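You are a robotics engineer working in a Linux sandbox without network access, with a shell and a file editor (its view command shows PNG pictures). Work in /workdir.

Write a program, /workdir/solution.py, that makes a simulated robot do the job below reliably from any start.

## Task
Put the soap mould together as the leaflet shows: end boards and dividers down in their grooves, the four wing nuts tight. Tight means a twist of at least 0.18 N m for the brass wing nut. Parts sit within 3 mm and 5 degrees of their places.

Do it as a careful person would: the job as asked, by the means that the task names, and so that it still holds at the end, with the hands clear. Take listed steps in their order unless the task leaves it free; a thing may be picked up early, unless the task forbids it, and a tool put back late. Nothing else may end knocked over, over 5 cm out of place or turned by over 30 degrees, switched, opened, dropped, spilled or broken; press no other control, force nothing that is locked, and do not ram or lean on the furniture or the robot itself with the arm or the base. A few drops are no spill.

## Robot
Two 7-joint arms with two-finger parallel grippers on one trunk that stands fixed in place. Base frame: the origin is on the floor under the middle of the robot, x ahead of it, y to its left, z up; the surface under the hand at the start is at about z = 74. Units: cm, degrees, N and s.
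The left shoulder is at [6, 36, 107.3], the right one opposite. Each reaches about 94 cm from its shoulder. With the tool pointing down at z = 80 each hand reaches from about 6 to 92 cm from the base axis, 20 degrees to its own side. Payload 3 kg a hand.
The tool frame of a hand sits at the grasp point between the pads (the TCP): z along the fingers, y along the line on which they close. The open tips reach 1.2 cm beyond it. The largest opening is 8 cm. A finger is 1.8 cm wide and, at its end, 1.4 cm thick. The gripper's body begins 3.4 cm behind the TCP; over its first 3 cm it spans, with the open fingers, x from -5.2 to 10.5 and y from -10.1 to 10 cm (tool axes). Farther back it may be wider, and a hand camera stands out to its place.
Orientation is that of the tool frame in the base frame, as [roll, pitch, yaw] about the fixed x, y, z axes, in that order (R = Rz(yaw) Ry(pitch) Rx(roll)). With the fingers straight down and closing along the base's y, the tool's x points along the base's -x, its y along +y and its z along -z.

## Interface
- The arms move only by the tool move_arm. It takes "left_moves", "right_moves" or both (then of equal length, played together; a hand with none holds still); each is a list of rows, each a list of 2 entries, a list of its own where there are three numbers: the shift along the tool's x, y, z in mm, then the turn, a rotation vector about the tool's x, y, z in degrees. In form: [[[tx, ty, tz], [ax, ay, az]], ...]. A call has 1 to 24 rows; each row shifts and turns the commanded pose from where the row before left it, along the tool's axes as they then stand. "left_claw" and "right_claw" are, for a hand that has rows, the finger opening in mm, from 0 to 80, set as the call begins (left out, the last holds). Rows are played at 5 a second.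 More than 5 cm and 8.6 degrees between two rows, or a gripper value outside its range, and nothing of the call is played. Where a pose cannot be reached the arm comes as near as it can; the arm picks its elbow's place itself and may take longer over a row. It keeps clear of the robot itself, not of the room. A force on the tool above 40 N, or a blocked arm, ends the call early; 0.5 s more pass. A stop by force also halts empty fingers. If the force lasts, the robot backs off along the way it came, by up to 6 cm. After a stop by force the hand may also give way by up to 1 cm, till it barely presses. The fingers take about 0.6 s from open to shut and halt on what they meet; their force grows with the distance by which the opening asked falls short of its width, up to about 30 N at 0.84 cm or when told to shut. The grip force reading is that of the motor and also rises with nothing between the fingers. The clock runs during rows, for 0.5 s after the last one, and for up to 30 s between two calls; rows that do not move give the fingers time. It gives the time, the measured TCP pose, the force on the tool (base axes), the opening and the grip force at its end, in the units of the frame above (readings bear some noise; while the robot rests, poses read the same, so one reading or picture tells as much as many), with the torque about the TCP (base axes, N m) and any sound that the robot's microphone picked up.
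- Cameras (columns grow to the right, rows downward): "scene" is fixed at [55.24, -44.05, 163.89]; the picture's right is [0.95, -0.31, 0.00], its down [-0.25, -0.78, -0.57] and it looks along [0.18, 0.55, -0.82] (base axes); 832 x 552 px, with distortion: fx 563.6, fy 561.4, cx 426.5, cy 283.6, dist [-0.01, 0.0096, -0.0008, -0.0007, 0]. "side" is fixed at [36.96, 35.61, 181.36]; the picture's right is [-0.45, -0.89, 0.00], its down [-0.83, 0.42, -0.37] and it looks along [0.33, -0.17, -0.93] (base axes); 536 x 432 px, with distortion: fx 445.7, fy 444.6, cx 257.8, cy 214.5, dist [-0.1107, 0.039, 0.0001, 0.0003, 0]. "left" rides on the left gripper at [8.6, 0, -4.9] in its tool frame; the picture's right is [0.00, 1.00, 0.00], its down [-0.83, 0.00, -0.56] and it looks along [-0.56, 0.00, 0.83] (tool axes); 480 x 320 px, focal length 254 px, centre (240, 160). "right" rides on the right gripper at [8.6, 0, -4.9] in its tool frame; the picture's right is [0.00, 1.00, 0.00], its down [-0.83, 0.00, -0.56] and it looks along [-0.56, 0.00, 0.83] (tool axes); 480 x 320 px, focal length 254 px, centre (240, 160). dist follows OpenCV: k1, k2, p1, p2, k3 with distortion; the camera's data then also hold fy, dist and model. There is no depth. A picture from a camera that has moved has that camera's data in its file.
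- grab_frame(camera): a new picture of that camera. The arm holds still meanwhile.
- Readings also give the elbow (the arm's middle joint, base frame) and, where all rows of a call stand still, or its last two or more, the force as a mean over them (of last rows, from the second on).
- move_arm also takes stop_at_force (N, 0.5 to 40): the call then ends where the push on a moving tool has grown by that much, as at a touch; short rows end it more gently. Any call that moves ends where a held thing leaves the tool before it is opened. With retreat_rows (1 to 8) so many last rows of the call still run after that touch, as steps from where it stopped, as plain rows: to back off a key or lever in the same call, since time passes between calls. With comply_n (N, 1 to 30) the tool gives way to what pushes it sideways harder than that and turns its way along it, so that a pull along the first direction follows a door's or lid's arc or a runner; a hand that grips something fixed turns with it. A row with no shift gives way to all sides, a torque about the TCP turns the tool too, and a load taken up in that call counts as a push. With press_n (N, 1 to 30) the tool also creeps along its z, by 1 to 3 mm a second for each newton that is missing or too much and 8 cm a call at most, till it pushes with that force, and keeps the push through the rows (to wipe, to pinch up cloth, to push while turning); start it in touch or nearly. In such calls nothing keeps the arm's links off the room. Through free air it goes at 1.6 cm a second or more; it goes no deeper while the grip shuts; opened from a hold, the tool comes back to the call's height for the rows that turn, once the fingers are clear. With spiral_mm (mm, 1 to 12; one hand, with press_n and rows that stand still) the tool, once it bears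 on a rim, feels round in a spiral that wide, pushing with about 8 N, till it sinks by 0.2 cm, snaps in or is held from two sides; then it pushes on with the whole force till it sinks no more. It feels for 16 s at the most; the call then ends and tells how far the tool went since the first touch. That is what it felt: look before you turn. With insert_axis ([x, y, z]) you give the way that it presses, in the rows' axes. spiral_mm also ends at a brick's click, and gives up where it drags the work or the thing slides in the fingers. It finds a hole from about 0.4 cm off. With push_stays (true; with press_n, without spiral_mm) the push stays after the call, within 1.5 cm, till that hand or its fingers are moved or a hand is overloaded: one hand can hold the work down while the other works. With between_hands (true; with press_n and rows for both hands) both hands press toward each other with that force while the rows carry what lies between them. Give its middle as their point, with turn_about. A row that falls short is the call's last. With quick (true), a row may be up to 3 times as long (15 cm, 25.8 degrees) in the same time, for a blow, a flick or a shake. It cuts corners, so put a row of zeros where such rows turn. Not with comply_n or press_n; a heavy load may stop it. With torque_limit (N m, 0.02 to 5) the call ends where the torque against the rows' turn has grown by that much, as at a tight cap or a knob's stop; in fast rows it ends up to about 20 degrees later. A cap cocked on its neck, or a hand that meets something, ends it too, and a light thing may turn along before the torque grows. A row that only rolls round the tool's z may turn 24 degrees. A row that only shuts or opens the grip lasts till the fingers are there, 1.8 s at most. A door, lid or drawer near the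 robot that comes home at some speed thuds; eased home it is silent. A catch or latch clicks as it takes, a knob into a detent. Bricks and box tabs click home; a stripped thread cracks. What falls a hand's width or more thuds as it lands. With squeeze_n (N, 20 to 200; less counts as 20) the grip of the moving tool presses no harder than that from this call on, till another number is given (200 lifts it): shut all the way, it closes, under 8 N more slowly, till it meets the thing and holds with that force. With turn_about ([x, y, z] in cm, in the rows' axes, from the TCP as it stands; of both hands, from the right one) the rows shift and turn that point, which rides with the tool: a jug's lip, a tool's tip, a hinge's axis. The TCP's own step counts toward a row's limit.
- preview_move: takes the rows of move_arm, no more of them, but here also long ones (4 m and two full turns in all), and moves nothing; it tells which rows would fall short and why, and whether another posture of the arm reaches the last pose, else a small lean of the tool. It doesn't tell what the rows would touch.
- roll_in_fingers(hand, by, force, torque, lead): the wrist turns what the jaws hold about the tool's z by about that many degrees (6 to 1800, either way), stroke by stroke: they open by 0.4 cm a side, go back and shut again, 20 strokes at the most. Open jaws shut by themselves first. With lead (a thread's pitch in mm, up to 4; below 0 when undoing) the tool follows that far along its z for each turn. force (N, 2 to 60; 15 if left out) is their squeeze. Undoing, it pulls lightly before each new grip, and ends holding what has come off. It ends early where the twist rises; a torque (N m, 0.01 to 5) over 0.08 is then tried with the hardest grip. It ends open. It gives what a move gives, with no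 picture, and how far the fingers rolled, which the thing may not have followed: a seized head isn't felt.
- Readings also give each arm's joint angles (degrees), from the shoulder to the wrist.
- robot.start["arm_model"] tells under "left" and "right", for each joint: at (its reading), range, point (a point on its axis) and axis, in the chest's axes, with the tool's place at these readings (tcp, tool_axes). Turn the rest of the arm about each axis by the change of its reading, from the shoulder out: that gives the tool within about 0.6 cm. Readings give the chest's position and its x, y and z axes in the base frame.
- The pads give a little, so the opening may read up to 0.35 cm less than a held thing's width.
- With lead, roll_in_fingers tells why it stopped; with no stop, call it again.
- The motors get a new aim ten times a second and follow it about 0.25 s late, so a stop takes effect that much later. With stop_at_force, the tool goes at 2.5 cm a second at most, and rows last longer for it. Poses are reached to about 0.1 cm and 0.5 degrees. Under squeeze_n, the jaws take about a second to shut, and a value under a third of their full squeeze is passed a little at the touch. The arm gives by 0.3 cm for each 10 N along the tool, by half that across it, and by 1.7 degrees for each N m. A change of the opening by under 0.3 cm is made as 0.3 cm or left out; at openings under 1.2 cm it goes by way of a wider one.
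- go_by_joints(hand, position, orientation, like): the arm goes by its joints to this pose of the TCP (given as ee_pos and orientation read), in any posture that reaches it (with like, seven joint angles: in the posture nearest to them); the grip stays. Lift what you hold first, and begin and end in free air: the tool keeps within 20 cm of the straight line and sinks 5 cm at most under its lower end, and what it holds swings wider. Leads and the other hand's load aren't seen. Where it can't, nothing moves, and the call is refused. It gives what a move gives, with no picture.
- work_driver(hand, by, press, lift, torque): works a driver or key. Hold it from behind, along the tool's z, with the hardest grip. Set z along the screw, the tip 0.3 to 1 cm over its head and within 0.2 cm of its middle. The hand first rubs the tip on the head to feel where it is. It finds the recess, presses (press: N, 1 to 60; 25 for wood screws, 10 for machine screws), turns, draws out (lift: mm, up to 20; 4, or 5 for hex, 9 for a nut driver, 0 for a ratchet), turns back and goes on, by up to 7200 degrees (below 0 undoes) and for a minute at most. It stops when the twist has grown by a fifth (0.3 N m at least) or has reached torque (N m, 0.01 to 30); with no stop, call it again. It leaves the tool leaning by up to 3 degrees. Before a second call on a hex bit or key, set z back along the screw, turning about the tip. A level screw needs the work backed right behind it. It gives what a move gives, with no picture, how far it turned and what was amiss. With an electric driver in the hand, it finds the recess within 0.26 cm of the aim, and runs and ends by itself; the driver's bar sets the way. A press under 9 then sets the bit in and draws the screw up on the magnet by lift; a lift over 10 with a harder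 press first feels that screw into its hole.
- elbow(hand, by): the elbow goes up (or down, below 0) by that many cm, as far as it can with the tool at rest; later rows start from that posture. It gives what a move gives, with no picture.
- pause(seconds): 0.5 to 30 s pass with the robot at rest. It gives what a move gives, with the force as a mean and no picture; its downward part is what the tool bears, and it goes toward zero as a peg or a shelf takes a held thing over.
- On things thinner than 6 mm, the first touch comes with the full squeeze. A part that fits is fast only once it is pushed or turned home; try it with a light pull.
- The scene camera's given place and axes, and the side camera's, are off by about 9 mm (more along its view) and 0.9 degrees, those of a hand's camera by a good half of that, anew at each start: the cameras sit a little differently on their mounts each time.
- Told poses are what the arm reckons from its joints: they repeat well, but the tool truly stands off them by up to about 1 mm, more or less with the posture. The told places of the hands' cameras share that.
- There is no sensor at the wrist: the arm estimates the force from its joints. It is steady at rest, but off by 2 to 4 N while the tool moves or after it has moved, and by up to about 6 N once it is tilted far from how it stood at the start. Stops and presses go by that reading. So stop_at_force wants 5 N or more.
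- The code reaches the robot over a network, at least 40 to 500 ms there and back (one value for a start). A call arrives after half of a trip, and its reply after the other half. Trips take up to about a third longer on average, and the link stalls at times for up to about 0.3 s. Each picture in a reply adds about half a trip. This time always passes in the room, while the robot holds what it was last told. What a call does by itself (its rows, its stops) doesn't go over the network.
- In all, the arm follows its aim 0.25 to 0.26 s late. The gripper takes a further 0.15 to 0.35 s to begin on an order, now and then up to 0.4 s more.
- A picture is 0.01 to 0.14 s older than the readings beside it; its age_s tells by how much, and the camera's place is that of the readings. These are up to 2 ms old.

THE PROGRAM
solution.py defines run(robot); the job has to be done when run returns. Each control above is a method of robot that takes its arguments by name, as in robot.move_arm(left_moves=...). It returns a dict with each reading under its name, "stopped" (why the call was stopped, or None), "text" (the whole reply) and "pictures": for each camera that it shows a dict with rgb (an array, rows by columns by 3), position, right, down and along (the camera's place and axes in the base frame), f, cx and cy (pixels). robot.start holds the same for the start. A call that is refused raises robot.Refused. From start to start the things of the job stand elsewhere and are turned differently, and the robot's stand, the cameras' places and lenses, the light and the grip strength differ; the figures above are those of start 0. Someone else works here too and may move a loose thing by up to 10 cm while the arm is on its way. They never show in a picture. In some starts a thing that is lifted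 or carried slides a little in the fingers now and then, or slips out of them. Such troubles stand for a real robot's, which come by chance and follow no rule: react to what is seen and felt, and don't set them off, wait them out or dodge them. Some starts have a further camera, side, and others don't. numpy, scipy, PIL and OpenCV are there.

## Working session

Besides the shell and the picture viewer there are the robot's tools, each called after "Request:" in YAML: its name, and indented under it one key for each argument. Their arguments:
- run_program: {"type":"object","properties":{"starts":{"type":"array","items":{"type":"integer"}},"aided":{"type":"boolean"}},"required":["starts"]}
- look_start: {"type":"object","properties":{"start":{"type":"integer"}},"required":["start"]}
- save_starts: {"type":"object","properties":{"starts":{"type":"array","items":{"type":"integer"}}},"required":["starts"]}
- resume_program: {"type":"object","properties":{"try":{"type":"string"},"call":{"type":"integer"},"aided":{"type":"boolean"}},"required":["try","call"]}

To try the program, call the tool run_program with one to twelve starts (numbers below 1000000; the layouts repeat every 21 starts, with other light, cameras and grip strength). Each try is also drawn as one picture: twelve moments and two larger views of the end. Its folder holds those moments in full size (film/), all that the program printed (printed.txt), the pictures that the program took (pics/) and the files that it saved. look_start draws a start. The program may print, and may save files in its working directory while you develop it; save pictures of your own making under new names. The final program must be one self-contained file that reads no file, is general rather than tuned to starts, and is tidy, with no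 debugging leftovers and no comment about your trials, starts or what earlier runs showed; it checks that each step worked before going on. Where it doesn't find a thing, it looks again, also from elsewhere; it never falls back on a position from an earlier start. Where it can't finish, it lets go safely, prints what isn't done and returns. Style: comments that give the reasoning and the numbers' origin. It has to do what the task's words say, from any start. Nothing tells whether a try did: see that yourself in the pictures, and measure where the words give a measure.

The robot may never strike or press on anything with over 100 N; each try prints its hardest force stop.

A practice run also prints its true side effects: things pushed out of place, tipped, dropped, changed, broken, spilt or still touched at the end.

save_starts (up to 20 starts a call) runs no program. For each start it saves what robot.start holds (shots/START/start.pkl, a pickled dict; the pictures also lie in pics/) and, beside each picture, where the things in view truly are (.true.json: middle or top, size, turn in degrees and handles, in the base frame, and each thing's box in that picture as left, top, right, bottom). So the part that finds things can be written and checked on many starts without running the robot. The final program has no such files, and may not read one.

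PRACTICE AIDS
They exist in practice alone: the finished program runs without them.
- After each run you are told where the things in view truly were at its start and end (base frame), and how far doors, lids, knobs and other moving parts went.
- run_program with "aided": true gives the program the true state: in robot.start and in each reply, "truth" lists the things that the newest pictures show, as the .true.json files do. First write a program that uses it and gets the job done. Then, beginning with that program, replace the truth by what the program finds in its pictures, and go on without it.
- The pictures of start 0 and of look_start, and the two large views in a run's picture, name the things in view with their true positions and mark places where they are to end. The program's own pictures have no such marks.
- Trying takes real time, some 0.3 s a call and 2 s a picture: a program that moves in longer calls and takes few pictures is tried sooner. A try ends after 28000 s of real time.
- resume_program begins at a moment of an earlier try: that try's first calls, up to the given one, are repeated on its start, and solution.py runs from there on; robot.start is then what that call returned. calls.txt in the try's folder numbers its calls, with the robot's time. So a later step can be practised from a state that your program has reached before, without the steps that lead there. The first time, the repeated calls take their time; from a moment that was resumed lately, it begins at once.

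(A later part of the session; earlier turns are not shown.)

```bash
cd /workdir && cat src/d_shapes.py src/e_find.py
```

```text
# ---------------------------------------------------------------- models of the parts
# A look is [red, green, blue, is brass], of a top face and of a flank: medians over
# white-balanced pictures, with the table at 1. Steel mirrors too much to have one.
TABLE_LOOK = np.array([1.0, 1.0, 1.0, 0.0])
BEECH = ([1.65, 1.26, 0.86, 0], [0.83, 0.59, 0.36, 0])
WALNUT = ([0.65, 0.44, 0.34, 0], [0.28, 0.18, 0.13, 0])
WHITE = ([1.95, 1.84, 1.77, 0], [0.81, 0.75, 0.71, 0])
HOLE = ([0.26, 0.15, 0.05, 0],) * 2
BRASS = ([0.94, 0.63, 0.19, 1],) * 2
STEEL = ([np.nan] * 4,) * 2


def rectangle(x0, x1, y0, y1):
    return np.array([[x0, y0], [x1, y0], [x1, y1], [x0, y1]])


def circle(x, y, radius, corners=12):
    angle = np.arange(corners) * 2 * np.pi / corners
    return np.c_[x + radius * np.cos(angle), y + radius * np.sin(angle)]


def patch(corner, first, second, spacing):
    """Points over a parallelogram."""
    u, v = (np.linspace(0, 1, int(np.linalg.norm(side) / spacing) + 2) for side in (first, second))
    return (np.array(corner) + u[:, None, None] * first + v[:, None] * second).reshape(-1, 3)


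def prism(outline, low, high, axis=2, upper=None):
    """The two rings of corners of an outline that is drawn out along an axis."""
    upper = outline if upper is None else upper
    return np.array([np.insert(np.array(ring, float), axis, level, 1) for ring, level in ((outline, low), (upper, high))])


def box(size):
    return prism(rectangle(-size[0] / 2, size[0] / 2, -size[1] / 2, size[1] / 2), 0, size[2])


class Shape:
    """Convex solids with their looks, and points along the edges that a picture may show."""

    def __init__(self, name, solids, outlines, spacing=0.3):
        self.name = name
        self.corners = [rings.reshape(-1, 3) for rings, _ in solids]
        self.planes = [np.unique(ConvexHull(c).equations.round(6), axis=0) for c in self.corners]
        self.looks = [np.array(look, float) for _, look in solids]
        every = np.concatenate(self.corners)
        self.low, self.high = every.min(0), every.max(0)
        self.middle = (self.low + self.high) / 2
        points, tangents = [], []
        for lower, upper in outlines:
            starts = np.concatenate([lower, upper, lower])
            ends = np.concatenate([np.roll(lower, 1, 0), np.roll(upper, 1, 0), upper])
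            for a, b in zip(starts, ends):
                length = np.linalg.norm(b - a)
                # Long edges get fewer points a cm, so that the short ones count too.
                count = int(np.ceil(np.sqrt(length * 0.5) / spacing)) if length > 0.1 else 0
                points += [a + (b - a) * (k + 1) / (count + 1) for k in range(count)]
                tangents += [(b - a) / length] * count
        self.points, self.tangents = np.array(points), np.array(tangents)


def base_shape():
    studs = [(prism(circle(x, y, STUD_RADIUS, 8), 0, STUD_HEIGHT), STEEL)
             for x in (-STUD_X, STUD_X) for y in (-STUD_Y, STUD_Y)]
    # It stands on 2 mm feet, and its bevelled edges show 1 mm inside its faces.
    slab = box(BASE_SIZE)
    slab[:, :, 2] = [[0.3], [BASE_SIZE[2] - 0.1]]
    return Shape('base', [(slab, WALNUT)] + studs, [slab], 0.15)


def side_shape():
    """Grooves on its +y face."""
    length, width, height = SIDE_SIZE
    face, back = width / 2, width / 2 - GROOVE_DEPTH
    walls = [x + s * w / 2 for x, w in zip(GROOVE_X, GROOVE_WIDTH) for s in (-1, 1)]
    lands = np.reshape([-length / 2] + walls + [length / 2], (-1, 2))
    outline = [(length / 2, -face), (-length / 2, -face)]
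    for x0, x1 in lands:
        outline += [(x0, back), (x0, face), (x1, face), (x1, back)]
    del outline[2], outline[-1]
    solids = [rectangle(-length / 2, length / 2, -face, back)] + [rectangle(*x, back - 0.01, face) for x in lands]
    holes = [prism(circle(x, 0, HOLE_RADIUS), height - 0.01, height + 0.002) for x in (-STUD_X, STUD_X)]
    return Shape('side', [(prism(s, 0, height), BEECH) for s in solids] + [(hole, HOLE) for hole in holes],
                 [prism(outline, 0, height)] + holes)


def divider_shape():
    thickness, width, height = DIVIDER_SIZE
    half, tab, top = width / 2, TAB_WIDTH / 2, height + TAB_HEIGHT
    outline = [(-half, 0), (half, 0), (half, height), (tab, height), (tab, top), (-tab, top), (-tab, height), (-half, height)]
    slabs = [prism(o, -thickness / 2, thickness / 2, 0)
             for o in (rectangle(-half, half, 0, height), rectangle(-tab, tab, height - 0.01, top), outline)]
    return Shape('divider', [(slab, WHITE) for slab in slabs[:2]], slabs[2:], 0.15)


def nut_shape():
    wing = np.array([(0.7, 0.25), (1.4, 0.65), (1.9, 1.4), (1.75, 1.9), (1.4, 2.05), (1.0, 1.9), (0.62, 1.0)])
    solids = [prism(circle(0, 0, 0.8, 16), 0, 1.0, upper=circle(0, 0, 0.63, 16))]
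    solids += [prism(wing * [side, 1], -0.17, 0.17, 1) for side in (1, -1)]
    return Shape('wing nut', [(solid, BRASS) for solid in solids], solids, 0.2)


BASE, SIDE, DIVIDER, NUT = base_shape(), side_shape(), divider_shape(), nut_shape()
END = Shape('end board', [(box(END_SIZE), BEECH)], [box(END_SIZE)], 0.15)
BLOCK = Shape('slotted block', [(box(BLOCK_SIZE), WALNUT)], [box(BLOCK_SIZE)], 0.15)
BOARDS = (END, DIVIDER, DIVIDER, DIVIDER, DIVIDER, END)


def lying_nut(x, y, yaw, rest=NUT_RESTS[0]):
    """A nut on its side; x, y is under its middle."""
    lean, roll, height = rest
    R = turn([0, 0, yaw]) @ turn([lean, 0, 0]) @ turn([0, 0, roll])
    return Pose(np.array([x, y, TABLE + height]) - R @ [0, 0, 1.05], R)


class Thing:
    """A part and where it is: in the base frame, or in the tool frame of the hand that holds it."""

    def __init__(self, shape, pose):
        self.shape, self.pose = shape, pose
        self.holder = None  # the name of the hand that holds it
        self.seat = None  # the number of its place in the mould, once it is there
        self.racked = False  # whether it stands in a slot of the block

    def seen_from(self, view):
        return view.tool @ self.pose if self.holder else self.pose

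    def solids(self):
        return [self.pose(corners) for corners in self.shape.corners]

    @property
    def middle(self):
        return self.pose(self.shape.middle)


def place_together(things, pose):
    """Gives the first thing this pose; the others keep their places on it."""
    change = pose @ things[0].pose.inverse()
    for thing in things:
        thing.pose = change @ thing.pose


def cast(origin, rays, placed):
    """How far each ray gets among the (shape, pose) pairs, and the look of what it meets."""
    depth = np.where(rays[:, 2] < -1e-3, (TABLE - origin[2]) / np.minimum(rays[:, 2], -1e-3), 1e3)
    look = np.tile(TABLE_LOOK, (len(rays), 1))
    for shape, pose in placed:
        start, local = pose.inverse()(origin), rays @ pose.R + 1e-9
        slabs = (np.array([shape.low, shape.high])[:, None] - start) / local
        near = np.flatnonzero(slabs.min(0).max(1) < slabs.max(0).min(1))
        for planes, looks in zip(shape.planes, shape.looks) if len(near) else ():
            slope = local[near] @ planes[:, :3].T
            at = -(planes[:, :3] @ start + planes[:, 3]) / slope
            entries = np.where(slope < 0, at, -np.inf)
            entry = entries.max(1)
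            hit = (entry > 0) & (entry < np.where(slope > 0, at, np.inf).min(1)) & (entry < depth[near])
            upward = np.clip(planes[entries[hit].argmax(1), :3] @ pose.R[2], 0, 1)[:, None]
            depth[near[hit]], look[near[hit]] = entry[hit], upward * looks[0] + (1 - upward) * looks[1]
    return depth, look


# ---------------------------------------------------------------- finding the parts
def evidence(views, material, z, grid, hidden_by=()):
    """From -1 to 1 for each cell: do the views show that material there, at height z?"""
    points, channel = grid.points(z), MATERIALS.index(material)
    total = 0
    for view in views:
        image = np.ascontiguousarray(view.materials[..., [channel, -1]])
        for thing in hidden_by:
            for corners in thing.shape.corners:
                pixels = view.project(thing.seen_from(view)(corners))
                cv2.fillConvexPoly(image, cv2.convexHull(np.round(pixels).astype(np.int32)), (0, 0))
        total = total + view.sample(image, points)
    return np.float32((2 * total[..., 0] - total[..., 1]) / (total[..., 1] + 0.1))


def coverage(views, material, points):
    """The share of these points at which the views show that material."""
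    total = sum(view.sample(view.materials[..., [MATERIALS.index(material), -1]], points[None]).sum((0, 1))
                for view in views)
    return total[0] / (total[1] + 0.1)


def candidates(solids, place, seen, grid, band, yaws, count):
    """The best places on a map for the outline of some solids, as (score, pose); scores go up to 1.

    The material should fill the outline and be missing from a band around it.
    """
    corners = np.concatenate(solids)
    radius = int((np.linalg.norm(place(0, 0, 0)(corners)[:, :2], axis=1).max() + band) / grid.cell) + 2
    best, best_yaw = np.full(grid.shape, -np.inf), np.zeros(grid.shape)
    for yaw in yaws:
        fine = np.zeros((4 * (2 * radius + 1),) * 2, np.uint8)
        for solid in solids:
            cells = 4 * (place(0, 0, yaw)(solid)[:, 1::-1] / grid.cell + radius + 0.5) - 0.5
            cv2.fillConvexPoly(fine, cv2.convexHull(np.round(cells).astype(np.int32)), 1)
        away = cv2.distanceTransform(1 - fine, cv2.DIST_L2, 3) * grid.cell / 4
        around = np.float32((away > 0.25 * band) & (away < band))
        kernel = cv2.resize(np.float32(0.6 * fine / fine.sum() - 0.4 * around / around.sum()),
                            (2 * radius + 1,) * 2, interpolation=cv2.INTER_AREA) * 16
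        score = cv2.filter2D(seen, -1, kernel, borderType=cv2.BORDER_CONSTANT)
        best_yaw[score > best] = yaw
        best = np.maximum(best, score)
    found = []
    for _ in range(count):
        index = np.unravel_index(best.argmax(), grid.shape)
        pose = place(*grid.xy[index], best_yaw[index])
        found.append((best[index], pose))
        # The next place has to lie clear of this one.
        local = pose.inverse()(grid.points(pose(corners)[:, 2].mean()))
        best[np.linalg.norm(local - np.clip(local, corners.min(0), corners.max(0)), axis=-1) < band] = -np.inf
    return found


def resembles(colours, shape):
    """How well colours go with a board at all, and whether they are too light for anything but a divider."""
    red, green, blue = np.moveaxis(colours, -1, 0)
    light, yellow = colours.mean(-1), (green - blue) / (red + 0.1)
    if shape is END:
        return np.array([ramp(yellow, 0.14, 0.19) * ramp(yellow, 0.42, 0.36) * ramp(light, 0.25, 0.35)] * 2)
    grey = ramp((red - blue) / (red + blue + 0.01), 0.22, 0.16) * ramp(light, 0.25, 0.4)
    return np.array([grey, grey * ramp(light, 1.25, 1.45)])


def unexplained(views, shape, scene, points, known_ground):
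    """For each of a 3D array of places, the views that show a board's colour there where the
    scene has none, less twice those that show another colour."""
    total, flat = 0, points.reshape(len(points), -1, 3)
    for view in views:
        camera = view.pose
        rays = view.rays(np.stack(np.meshgrid(*map(np.arange, view.size)), -1)[::2, ::2]) @ camera.R.T
        depth, look = cast(camera.p, rays.reshape(-1, 3), [(thing.shape, thing.pose) for thing in scene])
        depth, look = depth.reshape(rays.shape[:2]), np.nan_to_num(look[:, :3], nan=1.9).reshape(rays.shape)
        seen = resembles(cv2.GaussianBlur(view.colours, (0, 0), 0.8)[::2, ::2], shape)
        new = (seen * (1 - resembles(look, shape))).max(0) * known_ground(camera.p + rays * depth[..., None])
        image = np.dstack([(new - 2 * (1 - seen[0])) * view.clear[::2, ::2], depth]).astype(np.float32)
        votes, met = np.moveaxis(cv2.remap(image, np.float32(view.project(flat) / 2), None, cv2.INTER_LINEAR), -1, 0)
        ahead = (flat - camera.p) @ camera.R[:, 2]
        total = total + votes * (ahead > 3) * (ahead < met + 0.3)
    return total.reshape(points.shape[:-1])


def plate_poses(shape, votes, corner, cell, count=8):
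    """The poses at which a board gathers most votes, by letting random guesses breed."""
    rng, middle = np.random.default_rng(0), shape.middle
    points = patch(shape.low * [0, 1, 1] - [0, 0.6, 0.6], [0, shape.high[1] * 2 + 1.2, 0], [0, 0, shape.high[2] + 1.2], 0.9)
    inner = np.any([(points @ planes[:, :3].T + planes[:, 3] < 0).all(1) for planes in shape.planes], 0)
    around = np.clip(votes, 0, None)

    def score(p, R):
        index = np.moveaxis((p[:, None] + (points - middle) @ R.transpose(0, 2, 1) - corner) / cell, -1, 0)
        return (ndimage.map_coordinates(votes, index[..., inner], order=1, cval=-4).mean(1)
                - 0.3 * ndimage.map_coordinates(around, index[..., ~inner], order=1).mean(1))
    weight = around.ravel() ** 3 + 1e-9
    p = corner + cell * np.transpose(np.unravel_index(rng.choice(votes.size, 20000, p=weight / weight.sum()), votes.shape))
    R = Rotation.random(len(p), random_state=0).as_matrix()
    best = np.argsort(-score(p, R))[:150]
    p, R = p[best], R[best]
    for size in np.geomspace(1.0, 0.1, 24):
        steps = size * rng.normal(size=(len(p), 30, 6)) * (np.arange(30) > 0)[:, None]
        p = (p[:, None] + 0.7 * steps[..., :3]).reshape(-1, 3)
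        R = turn(14 * steps[..., 3:].reshape(-1, 3)) @ np.repeat(R, 30, 0)
        scores = score(p, R).reshape(-1, 30)
        best = scores.argmax(1) + 30 * np.arange(len(scores))
        p, R = p[best], R[best]
    poses, taken = [], []
    for k in np.argsort(-scores.max(1)):
        pose = Pose(p[k] - R[k] @ middle, R[k])
        outline = pose(np.concatenate(shape.corners))
        if len(poses) < count and scores[k].max() > 0.15 and all(cdist(outline, other).min(1).max() > 1.2 for other in taken):
            poses.append(pose)
            taken.append(outline)
    return poses


def edge_offsets(view, thing, scene, reach):
    """Where the picture shows the model's edges, within `reach` cm of where they are expected.

    Returns the edge points that should show, their offsets in pixels (nan if none
    was found) and how each offset grows as its point shifts in the base frame.
    """
    camera, pose = view.pose, thing.seen_from(view)
    points = pose(thing.shape.points)
    pixels, depth = view.project(points), camera.inverse()(points)[:, 2]
    along = view.project(points + 0.01 * thing.shape.tangents @ pose.R.T) - pixels
    column, row = np.clip(np.round(pixels).astype(int), 0, view.size - 1).T
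    index = np.flatnonzero((depth > 3) & (pixels > 3).all(1) & (pixels < view.size - 4).all(1)
                           & view.clear[row, column] & (np.linalg.norm(along, axis=1) * depth > 0.002 * view.f))
    pixels, depth, along = pixels[index], depth[index], unit(along[index])
    across = along[:, ::-1] * [-1, 1]

    # An edge counts if nothing hides it and the models promise a clean step in colour across it.
    beside = view.rays(pixels + np.array([-1.5, -0.2, 0.2, 1.5])[:, None, None] * across) @ camera.R.T
    met, looks = cast(camera.p, beside.reshape(-1, 3), [(t.shape, t.seen_from(view)) for t in scene])
    met, looks = met.reshape(4, -1)[1:3] - depth, looks.reshape(4, -1, 4)
    step, wide = looks[2] - looks[1], looks[3] - looks[0]
    size, cue = np.linalg.norm(step[:, :3], axis=1), unit(step[:, :3])
    # Brass is dull or dazzling by turns; its cue is the yellow beyond that of the background.
    brass = np.abs(step[:, 3]) > 0.5
    red, green, blue, _ = np.where(step[:, 3:] > 0, looks[1], looks[2]).T
    cue[brass] = (step[:, 3:] * np.c_[(blue - green) / red, np.ones_like(red), -np.ones_like(red)])[brass]
    size[brass] = 0.25
    # The hand's shadow changes the looks of what it holds, so there any step will do.
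    shaded = bool(thing.holder) and thing.shape is not NUT
    useful = ((met.max(0) > -0.15) & (met.min(0) > -0.6) & (met.min(0) < 0.6)
              & (brass | (size > (0.15 if shaded else 0.6))) & (np.linalg.norm(step - wide, axis=1) < 0.5 * size))
    index, pixels, depth, along, across, size, cue = (
        a[useful] for a in (index, pixels, depth, along, across, size, cue))
    if not len(index):
        return index, np.zeros(0), np.zeros((0, 3))

    span = np.clip(reach * view.f / depth, 2.5, 30)
    shifts = np.arange(-int(2 * span.max()) - 6, int(2 * span.max()) + 7) / 2
    line = pixels[:, None] + shifts[:, None] * across[:, None]
    profile = sum(cv2.remap(view.colours, np.float32(line + k * along[:, None]), None, cv2.INTER_CUBIC,
                            borderMode=cv2.BORDER_REPLICATE) for k in (-1, 0, 1)) / 3
    slope = 2 * ndimage.gaussian_filter1d(profile, 1.8, axis=1, order=1)
    slope = np.linalg.norm(slope, axis=2) if shaded else np.einsum('nkc,nc->nk', slope, cue)
    # Blur spreads a step over 3 to 5 pixels; a slope of a third of that still counts.
    is_peak = (slope == ndimage.maximum_filter1d(slope, 3, axis=1)) & (slope > (0.025 if shaded else 0.08 * size[:, None]))
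    merit = is_peak * slope * np.clip(1 - (shifts / span[:, None]) ** 2, 0, 1)
    rows, peak = np.arange(len(index)), np.clip(merit.argmax(1), 1, len(shifts) - 2)
    offsets = shifts[peak] + vertex(*(slope[rows, peak + k] for k in (-1, 0, 1))) / 2
    offsets[merit.max(1) <= 0] = np.nan
    sight = view.rays(pixels)[:, :2]
    growth = np.c_[across, -(across * sight).sum(1)] * (view.f / depth)[:, None]
    return index, offsets, growth @ camera.R.T


# How far a thing may be off in x, y, z and about these axes, in the frame that its pose is given in.
STANDING = (1.0, 1.0, 0.05, 0.0, 0.0, 6.0)
SEATED = (0.2, 0.2, 0.3, 0.5, 0.5, 3.0)
ANYHOW = (1.0, 1.0, 1.0, 15.0, 15.0, 15.0)
IN_SLOT = (0.5, 0.5, 0.05, 0.5, 0.5, 2.0)
SEARCHING, TRACKING = (1.5, 0.8, 0.4, 0.2), (0.5, 0.25, 0.15)


def fit(things, views, scene, freedom=STANDING, reaches=TRACKING):
    """Moves the things, as one, till their edges meet those in the views.

    Returns the share of the expected edge points that are then met.
    """
    first = things[0]
    scene = [t for t in scene if t not in things] + things
    scale = np.r_[freedom[:3], np.radians(freedom[3:])]
    moved, share = np.zeros(6), 0.0
    for reach in reaches:
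        # A held thing pivots between the pads.
        pivot = np.zeros(3) if first.holder else first.middle
        rows, offsets = [], []
        for view, thing in itertools.product(views, things):
            index, offset, growth = edge_offsets(view, thing, scene, reach)
            growth = growth @ view.tool.R if first.holder else growth
            rows.append(np.c_[growth, np.cross(thing.pose(thing.shape.points[index]) - pivot, growth)])
            offsets.append(offset)
        rows, offsets = np.concatenate(rows), np.concatenate(offsets)
        found = np.isfinite(offsets)
        if found.sum() < 8:
            return 0.0
        J, offsets, step = rows[found] * scale, offsets[found], np.zeros(6)
        for tolerance in np.geomspace(max(1.0, np.median(np.abs(offsets)) * 2), 0.7, 6):
            weight = 1 / (1 + ((offsets - J @ step) / tolerance) ** 2)
            step = np.linalg.solve(J.T @ (weight[:, None] * J) + np.eye(6), J.T @ (weight * offsets) - moved)
        moved += step
        R = turn(np.degrees((step * scale)[3:]))
        for thing in things:
            thing.pose = Pose(pivot + (step * scale)[:3] - R @ pivot, R) @ thing.pose
        # An edge is met within a pixel and a half, or within a mm where that is more.
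        slack = np.maximum(1.5, 0.1 * np.linalg.norm(rows[found, :3], axis=1))
        share = (np.abs(offsets - J @ step) < slack).sum() / max(len(found), 20)
    return share
```

```bash
cd /workdir && cat src/f_bench.py src/g_plan.py
```

```text
# ---------------------------------------------------------------- what stands where
# The share of met edges is 0.8 or more for a part that is there, and mostly under 0.5 for a wrong guess.
FOUND = 0.62
# Less will do for a part that turns out to be just where it was; an empty place gives under 0.3.
STILL_THERE = 0.45
HALF_TURN = Pose.flat(0, 0, 0, 180)
PARTS = {BASE: 1, BLOCK: 1, SIDE: 2, END: 2, DIVIDER: 4, NUT: 4}
STUDS = np.array([[x, y, STUD_HEIGHT] for x in (-STUD_X, STUD_X) for y in (-STUD_Y, STUD_Y)])


def standing(x, y, yaw):
    return Pose.flat(x, y, TABLE, yaw)


def side_seat(k):
    """In the base's frame; the grooves face inward."""
    return Pose.flat(0, (-STUD_Y, STUD_Y)[k], BASE_SIZE[2], 180 * k)


def board_seat(k):
    return Pose([GROOVE_X[k], 0, BASE_SIZE[2]])


def nut_seats(k):
    """A nut may point any way on its stud, and be up to 7 mm short of the rim."""
    return [Pose.flat(*STUDS[k, :2], RIM - TABLE + 0.2, yaw) for yaw in range(0, 180, 15)]


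def slot(k):
    return Pose([SLOT_X[k], 0, SLOT_FLOOR])


def circle_points(radius):
    return np.insert(circle(0, 0, radius), 2, 0, axis=1)


class Bench:
    """The table and the things on it."""

    def __init__(self):
        self.coarse, self.fine = Grid(0.5), Grid(0.2)
        self.things = []
        self.front = self.right = self.left = self.backdrop = None

    def all(self, shape):
        return [thing for thing in self.things if thing.shape is shape]

    def loose(self, shape):
        return [thing for thing in self.all(shape) if thing.seat is None]

    def seated(self, shape):
        return {thing.seat: thing for thing in self.all(shape) if thing.seat is not None}

    def missing(self, shape):
        return PARTS[shape] - len(self.all(shape))

    def at(self, pose):
        return any(np.linalg.norm(thing.pose.p - pose.p) < 1.5 for thing in self.things)

    @property
    def base(self):
        return next(iter(self.all(BASE)), None)

    @property
    def block(self):
        return next(iter(self.all(BLOCK)), None)

    @property
    def state(self):
        """The base's x, y and yaw."""
        return np.append(self.base.pose.p[:2], self.base.pose.yaw)

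    def scene(self, holder=None):
        return [t for t in self.things if t.holder in (None, holder)]

    def mould(self):
        """The base and what has been put on it."""
        return [self.base] + [t for t in self.things if t.seat is not None]

    def rack(self):
        """The block and the boards that are still in it."""
        return self.all(BLOCK) + [t for t in self.things if t.racked]

    def inside(self, xy):
        """How far a place lies inside the table's edges."""
        x, y = xy[..., 0], xy[..., 1]
        return np.minimum.reduce([x - self.front, y - self.right, self.left - y])

    def find_table(self, views):
        """Its edges, where the grey top gives way to the orange floor, and the things along its back."""
        grid = self.fine
        filled = evidence(views, 'filled', TABLE, grid)
        xs, ys = grid.xy[:, 0, 0], grid.xy[0, :, 1]
        bare_rows = np.median(filled[:, np.abs(ys - 5) < 45], axis=1) < -0.5
        self.front = xs[bare_rows.argmax()]
        strip = filled[(xs > self.front + 3) & (xs < self.front + 18)]
        bare_columns = ndimage.binary_opening(np.percentile(strip, 30, axis=0) < -0.8, np.ones(10))
        self.right, self.left = ys[bare_columns][[0, -1]]
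        # The leaflet leans back by 30 degrees from its white lower edge; the job's parts end at about x = 90.
        white = ndimage.binary_opening(evidence(views, 'board top', TABLE, grid) > 0, np.ones((3, 30)))
        behind = np.maximum.accumulate(white & (grid.xy[..., 0] > 88), axis=0)
        behind = ndimage.binary_dilation(behind, np.ones((5, 15))) | (grid.xy[..., 0] > 106)
        self.backdrop = TABLE + np.minimum(behind * 1.5 + behind.cumsum(0) * grid.cell / np.tan(np.radians(30)), 28)

    def places(self, views, material, z, shape, place, yaws, count):
        """Where a shape may be, going by where its material shows at height z."""
        grid = self.coarse if shape.high[0] > 10 else self.fine
        seen = evidence(views, material, z, grid, self.scene())
        # A side may stand out over the table's edge; the yellow tape along that edge would pass for brass.
        seen = np.where(self.inside(grid.xy) > {SIDE: -3.0, NUT: 2.8}.get(shape, 0.0), seen, np.float32(0))
        found = candidates(shape.corners, place, seen, grid, 1.0 if shape is NUT else 1.5, yaws, count)
        return [pose for score, pose in found if score > 0.25]

    def add(self, shape, poses, views, freedom=STANDING, reaches=SEARCHING, others=(), least=FOUND):
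        """Takes the guess that fits the views best as a new thing, if any fits and one is missing."""
        if not self.missing(shape):
            return None
        things = [Thing(shape, pose) for pose in poses]
        shares = [fit([thing], views, self.scene() + list(others), freedom, reaches) for thing in things]
        best = things[np.argmax(shares)]
        print('  add', shape.name, best.middle, np.round(shares, 2))  # DEV
        if max(shares) < least or any(np.linalg.norm(t.middle - best.middle) < 1.5 for t in self.things):
            return None
        self.things.append(best)
        return best

    def locate_mould(self, views, mould):
        """Moves the base, and what was on it when last seen, to where the views show it, the same way round."""
        base = mould[0]
        last = base.pose

        def guesses():
            yield from [last] if last else []
            for z in (TABLE + 1, RIM - 2):
                yield from self.places(views, 'filled', z, BASE, standing, np.arange(0, 180, 2), 3)
        parts = [(thing.shape, last.inverse() @ thing.pose) for thing in mould[1:]]
        # A side may have got on to its studs unnoticed.
        builds = [parts] + [parts + [(SIDE, side_seat(k))] for k in (0, 1) if last and len(parts) < 2]
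        for pose in guesses():
            if last and abs(wrap(pose.yaw - last.yaw)) > 90:
                pose = pose @ HALF_TURN
            groups = [[Thing(BASE, pose)] + [Thing(shape, pose @ place) for shape, place in build] for build in builds]
            shares = [fit(group, views, self.things, reaches=SEARCHING) for group in groups]
            print('  base', pose.p, np.round(shares, 2))  # DEV
            if max(shares) > FOUND:
                base.pose = last or Pose()
                return place_together(mould, groups[np.argmax(shares)][0].pose)
        raise Failed('the base was not found')

    def follow_mould(self, views, holder):
        """Finds the mould again while a hand holds a part."""
        known, mould = self.things, self.mould()
        self.things = [thing for thing in known if thing.holder == holder]
        try:
            self.locate_mould(views, mould)
        finally:
            self.things = known

    def find_block(self, views, last):
        """The light tops of its boards give it away; with few of them left, its own outline does."""
        def boards(pose):
            return [Thing(shape, pose @ slot(k)) for k, shape in enumerate(BOARDS)]

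        def guesses():
            yield from [last] if last else []
            seen = evidence(views, 'board top', TABLE + SLOT_FLOOR + END_SIZE[2], self.fine, self.scene())
            seen[self.inside(self.fine.xy) <= 0] = 0
            solids = [board.solids()[0] for board in boards(Pose())]
            yield from (pose for _, pose in candidates(solids, standing, seen, self.fine, 1.5, np.arange(0, 180, 3), 3))
            yield from self.places(views, 'filled', TABLE + 1.5, BLOCK, standing, np.arange(0, 180, 2), 5)
        for pose in guesses():
            if block := self.add(BLOCK, [pose], views, others=boards(pose)):
                every = boards(block.pose)
                for board in every:
                    others = [b for b in every if b is not board and not self.at(b.pose)]
                    if found := self.add(board.shape, [board.pose], views, IN_SLOT, SEARCHING[1:], others):
                        found.racked = True
                return

    def find_seated(self, views, shape, seats, before):
        """Parts of this shape in their seats, which are given by their numbers in the base's frame.

        `before` is what was on the base when it was last seen.
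        """
        others = [thing for thing in before if shape is SIDE and thing.shape is not SIDE]
        for k, poses in seats.items():
            least = STILL_THERE if any(thing.shape is shape and thing.seat == k for thing in before) else FOUND
            self.add(shape, [self.base.pose @ pose for pose in poses], views, SEATED, SEARCHING[2:], others, least)
            for thing in self.loose(shape):
                if self.sits(thing, k):
                    thing.seat = k

    def sits(self, thing, k, within=0.28):
        """Whether a part is down in that seat; the task allows 3 mm. A nut need only be on its stud."""
        place = self.base.pose.inverse() @ thing.pose
        if thing.shape is NUT:
            return np.linalg.norm(place.p[:2] - STUDS[k, :2]) < 0.4 and place.lean < 8
        seat = side_seat(k) if thing.shape is SIDE else board_seat(k)
        return np.linalg.norm(place.p - seat.p) < within and place.lean < 2.5

    def find_all(self, views):
        """Works out afresh where every part is, whatever has happened to it."""
        mould, last_block = self.mould() if self.base else [Thing(BASE, None)], self.block and self.block.pose
        known, self.things = self.things, []
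        if self.front is None:
            self.find_table(views)
        try:
            self.locate_mould(views, mould)
        except Failed:
            self.things = known
            raise
        self.things, pose = mould[:1], mould[0].pose
        rim = np.linspace([-11, -0.3, SIDE_SIZE[2]], [11, -0.3, SIDE_SIZE[2]], 12)
        seats = {k: [side_seat(k)] for k in (0, 1) if coverage(views, 'beech top', (pose @ side_seat(k))(rim)) > 0.5}
        self.find_seated(views, SIDE, seats, mould[1:])
        framed = len(self.mould()) == 3
        grooves = {shape: {k: [board_seat(k)] for k in range(6) if framed and BOARDS[k] is shape} for shape in (DIVIDER, END)}
        for shape, seats in grooves.items():
            self.find_seated(views, shape, seats, mould[1:])
        if framed:
            brass = [coverage(views, 'brass', pose(stud + circle_points(0.6))) for stud in STUDS]
            self.find_seated(views, NUT, {k: nut_seats(k) for k in range(4) if brass[k] > 0.2}, mould[1:])
        self.find_block(views, last_block)
        if self.missing(SIDE):
            for pose in self.places(views, 'beech top', TABLE + SIDE_SIZE[2], SIDE, standing, np.arange(0, 180, 1.5), 4):
                self.add(SIDE, [pose, pose @ HALF_TURN], views)
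        self.find_nuts(views)
        for shape, seats in grooves.items():
            while self.missing(shape) and self.find_fallen(views, shape):
                # It may have hidden one that is in its grooves.
                self.find_seated(views, shape, seats, mould[1:])

    def find_fallen(self, views, shape):
        """A board that lies or leans anyhow, on the table or on the other things."""
        def known_ground(points):
            return (self.inside(points) > 0) & (self.backdrop[tuple(np.moveaxis(self.fine.cells(points), -1, 0))] < TABLE + 0.1)
        grid = self.coarse
        points = np.stack([grid.points(TABLE + 0.2 + grid.cell * k) for k in range(-1, 32)], 2)
        votes = unexplained(views, shape, self.scene(), points, known_ground)
        votes[~known_ground(points) | (points[..., 2] < TABLE)] = -2
        poses = plate_poses(shape, votes, points[0, 0, 0], grid.cell)
        # An end board is the same either way up.
        flip = Pose([0, 0, shape.high[2]], turn([180, 0, 0]))
        poses = [pose @ flip if shape is END and pose.lean > 90 else pose for pose in poses]
        return poses and self.add(shape, poses, views, ANYHOW)

    def find_nuts(self, views, expected=()):
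        def guesses():
            yield from expected
            yield from self.places(views, 'brass', TABLE + 0.6, NUT, lying_nut, np.arange(0, 360, 12), 8)
            yield from self.places(views, 'brass', TABLE + 1.0, NUT, standing, np.arange(0, 180, 12), 8)
        for pose in guesses() if self.missing(NUT) else ():
            x, y, _ = Thing(NUT, pose).middle
            self.add(NUT, [lying_nut(x, y, pose.yaw, rest) for rest in NUT_RESTS] + [standing(x, y, pose.yaw)], views)
            if not self.missing(NUT):
                break


# ---------------------------------------------------------------- room for the hand
def body_points():
    """The hand behind its fingers, in the tool frame, 3 mm larger than it measures in pictures."""
    angle = np.arange(0, 2 * np.pi, 0.3)
    wrist = [np.c_[5.5 * np.cos(angle), 5.5 * np.sin(angle), 0 * angle - back] for back in (11, 15, 20, 25)]
    outline = [(-2.0, -3.1, 10.6), (2.0, -3.1, 10.6), (3.4, -4.8, 10.6), (9.9, -4.8, 4.6), (11.2, -6.7, 4.6),
               (-2.0, -3.1, 10.6), (-3.4, -4.8, 10.6), (-2.8, -4.4, 2.1), (-5.4, -4.4, 2.1), (-5.5, -8.0, 2.1)]
    faces = [patch([x0, -min(y0, y1), z0], [x1 - x0, 0, z1 - z0], [0, 2 * min(y0, y1), 0], 0.9)
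             for k, ((x0, z0, y0), (x1, z1, y1)) in enumerate(zip(outline, outline[1:])) if k != 4]
    return np.concatenate(wrist + faces)


BODY = body_points()


def hand_points(opening):
    outline = [(0.0, 1.25), (1.4, 1.25), (1.55, -0.6), (3.4, -3.4)]
    faces = [patch([-0.9, side * (opening / 2 + y0), z0], [0, side * (y1 - y0), z1 - z0], [1.8, 0, 0], 0.5)
             for side in (1, -1) for (y0, z0), (y1, z1) in zip(outline, outline[1:])]
    return np.concatenate(faces + [BODY])


class Relief:
    """How high things stand over each cell of the table; they count 3 mm wider than they are."""

    def __init__(self, bench, without=()):
        self.grid = bench.fine
        heights = np.float32(bench.backdrop)
        solids = [solid for thing in bench.scene() if thing not in without for solid in thing.solids()]
        for solid in sorted(solids, key=lambda solid: solid[:, 2].max()):
            cv2.fillConvexPoly(heights, cv2.convexHull(self.grid.cells(solid)[:, ::-1].copy()), solid[:, 2].max())
        self.heights = cv2.dilate(heights, cv2.getStructuringElement(cv2.MORPH_ELLIPSE, (3, 3)))
        # The points on the forearm lie up to 4 cm apart.
        self.wide = cv2.dilate(heights, cv2.getStructuringElement(cv2.MORPH_ELLIPSE, (19, 19)))
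        self.room = ndimage.distance_transform_edt(self.heights < TABLE + 0.1) * self.grid.cell

    def at(self, values, points):
        return values[tuple(np.moveaxis(self.grid.cells(points), -1, 0))]

    def admits(self, poses, opening):
        """Whether the hand can come straight down to each pose."""
        points = hand_points(opening)
        placed = np.array([pose(points) for pose in poses])
        return (placed[..., 2] > self.at(self.heights, placed) - 0.02).all(1)

    def admits_arm(self, points):
        return (points[..., 2] > self.at(self.wide, points)).all(1)


# ---------------------------------------------------------------- a route for the base
def on_base(states, local):
    """Where a point of the base lies when the base has this x, y and yaw."""
    x, y, yaw = np.moveaxis(np.asarray(states), -1, 0)
    c, s = np.cos(np.radians(yaw)), np.sin(np.radians(yaw))
    return np.stack([x + c * local[0] - s * local[1], y + s * local[0] + c * local[1]], -1)


def base_distance(states, xy):
    """How far a place lies from the base in each of these states."""
    local = on_base(states * [0, 0, -1], np.moveaxis(xy[..., :2] - states[..., :2], -1, 0))
    return np.linalg.norm(np.maximum(np.abs(local) - np.array(BASE_SIZE[:2]) / 2, 0), axis=-1)


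def spare_reach(states, task):
    """By how much the hands, with their fingers straight down, reach all their points."""
    return Kinematics.UPRIGHT_REACH - np.maximum.reduce([arm.kinematics.radius(on_base(states, p)) for arm, p in task])


class BaseRoute:
    """Slides the base, in thought, to where the hands reach their work on it.

    A state is the base's x, y and yaw. A task lists pairs of an arm and a point of the base for it to reach.
    """

    TURN = 4.0

    def __init__(self, bench, arms):
        self.bench, self.arms = bench, arms
        self.here = bench.state
        self.nuts = [nut.middle for nut in bench.loose(NUT)]
        self.relief = Relief(bench, bench.mould() + bench.loose(NUT))

    @staticmethod
    def nearest(states, distance):
        """The least that a function of places gives along the base's rim."""
        half = np.array(BASE_SIZE[:2]) / 2
        rim = [half * [t, s] for s in (-1, 1) for t in np.linspace(-1, 1, 25)]
        rim += [half * [s, t] for s in (-1, 1) for t in np.linspace(-1, 1, 11)]
        return reduce(np.minimum, (distance(on_base(states, point)) for point in rim))

    def gaps(self, states):
        """From the base's rim to the nearest big thing, to the table's edge and to the nearest nut."""
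        nuts = [base_distance(states, nut) - NUT_SPAN / 2 for nut in self.nuts]
        return (self.nearest(states, lambda xy: self.relief.at(self.relief.room, xy)),
                self.nearest(states, self.bench.inside), reduce(np.minimum, nuts, np.full(states.shape[:-1], 20.0)))

    def spare_room(self, states, points):
        """How far the base stays from these points of a hand and its arm, with 2 cm in hand."""
        free = np.ones(self.bench.fine.shape, bool)
        free[tuple(self.bench.fine.cells(points[points[:, 2] < SKYLINE + 0.5]).T)] = False
        room = ndimage.distance_transform_edt(free) * self.bench.fine.cell
        return self.nearest(states, lambda xy: self.relief.at(room, xy)) - 2.0

    @staticmethod
    def price(room, edge, nuts):
        """What a cm of the way costs: more through a narrow gap, or where a nut has to be put aside first."""
        return 1 + 8 * ramp(room, 2.5, 0.5) + 2 * ramp(nuts, 1.5, 0.3) + 100 * ramp(np.minimum(room, edge), 0.5, -0.5)

    def steered(self, wishes):
        """The cheapest route with a side as a firm handle, as (arm, grip, states).

        A wish is a weight and a function that gives, for states, the cm to spare.
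        """
        grips = [Grip(side_seat(k) @ grip.pose, grip.width, 0.4) for k in self.bench.seated(SIDE) for grip in top_grips(SIDE)[:2]]
        steps = np.arange(-34, 13), np.arange(-38, 39), np.arange(-120, 121, self.TURN)
        offsets = np.stack(np.meshgrid(*steps, indexing='ij'), -1)
        states, away = self.here + offsets, np.abs(offsets / [1, 1, self.TURN]).max(-1)
        room, edge, nuts = self.gaps(states)
        price = self.price(room, edge, nuts)
        # Reach to spare and room around the mould are worth a longer way.
        lack = sum(weight * np.maximum(1.0 - spare, 0) + 6 * np.maximum(3.0 - spare, 0)
                   for weight, spare in ((weight, wish(states)) for weight, wish in wishes))
        lack += 6 * np.maximum(4 - room, 0) + 8 * np.maximum(3 - edge, 0) + np.maximum(6 - nuts, 0) + 5 * price
        # From a tight spot the first steps may have to be tight too.
        free = (np.minimum(room, edge) > 0.5) | (away <= 4)
        routes = []
        for arm, grip in itertools.product(self.arms, grips):
            hand = on_base(states, grip.pose.p)
            usable = free & arm.kinematics.reaches_upright(hand, states[..., 2] + grip.pose.tool_yaw)
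            if usable[away == 0]:
                cost, before = self.costs(usable, price, (away == 0)[usable].argmax())
                total = cost + lack[usable]
                nodes = [total.argmin()]
                while before[nodes[-1]] >= 0:
                    nodes.append(before[nodes[-1]])
                # The steps of the grid are smoothed out.
                path = ndimage.uniform_filter1d(np.pad(states[usable][nodes[::-1]], [(1, 1), (0, 0)], 'edge'), 3, axis=0)
                routes.append((total.min(), arm, grip, path))
        return min(routes, key=lambda route: route[0])[1:] if routes else None

    def costs(self, usable, price, start):
        """The cost of getting to each usable state, and the state before it."""
        number = np.where(usable, usable.cumsum().reshape(usable.shape) - 1, -1)
        links = []
        for step in itertools.product((-1, 0, 1), repeat=3):
            others = ndimage.shift(number, step, order=0, cval=-1)
            both = usable & (others >= 0)
            # A turn counts as the way of a point 10 cm from the middle.
            length = np.linalg.norm(np.multiply(step, [1, 1, 10 * np.radians(self.TURN)]))
            links.append((number[both], others[both], length * price[both]))
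        rows, columns, lengths = map(np.concatenate, zip(*links))
        return dijkstra(sparse.csr_matrix((lengths, (rows, columns))), indices=start, return_predecessors=True)

    def trailing(self, handle, shift):
        """The states that the base goes through when one point of it is dragged along a line.

        It turns like a trailer; its feet rub at about 13.5 cm from its middle.
        """
        path, step = [self.here], shift / 8
        for _ in range(8):
            lever = on_base(path[-1], handle) - path[-1][:2]
            angle = (lever[0] * step[1] - lever[1] * step[0]) / (13.5 ** 2 + lever @ lever)
            path.append(path[-1] + [*(step + angle * lever[::-1] * [1, -1]), np.degrees(angle)])

    def dragged(self, task):
        """Pulls of 6 cm by a stud, as (stud, states), those first that bring the task nearest."""
        pulls = [(stud, self.trailing(stud, shift)) for stud in STUDS for shift in circle(0, 0, 6.0)]
        paths = np.array([path for _, path in pulls])
        gain = spare_reach(paths[:, -1], task) - spare_reach(self.here, task)
        # A far stud wants a leaning hand.
        lean = [max(0, -max(spare_reach(self.here, [(arm, stud)]) for arm in self.arms)) for stud, _ in pulls]
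        merit = gain - 0.3 * self.price(*self.gaps(paths[:, 1:])).mean(1) - 0.2 * np.array(lean)
        return [pulls[k] for k in np.argsort(-merit) if gain[k] > 0.5 and merit[k] > -6]
```

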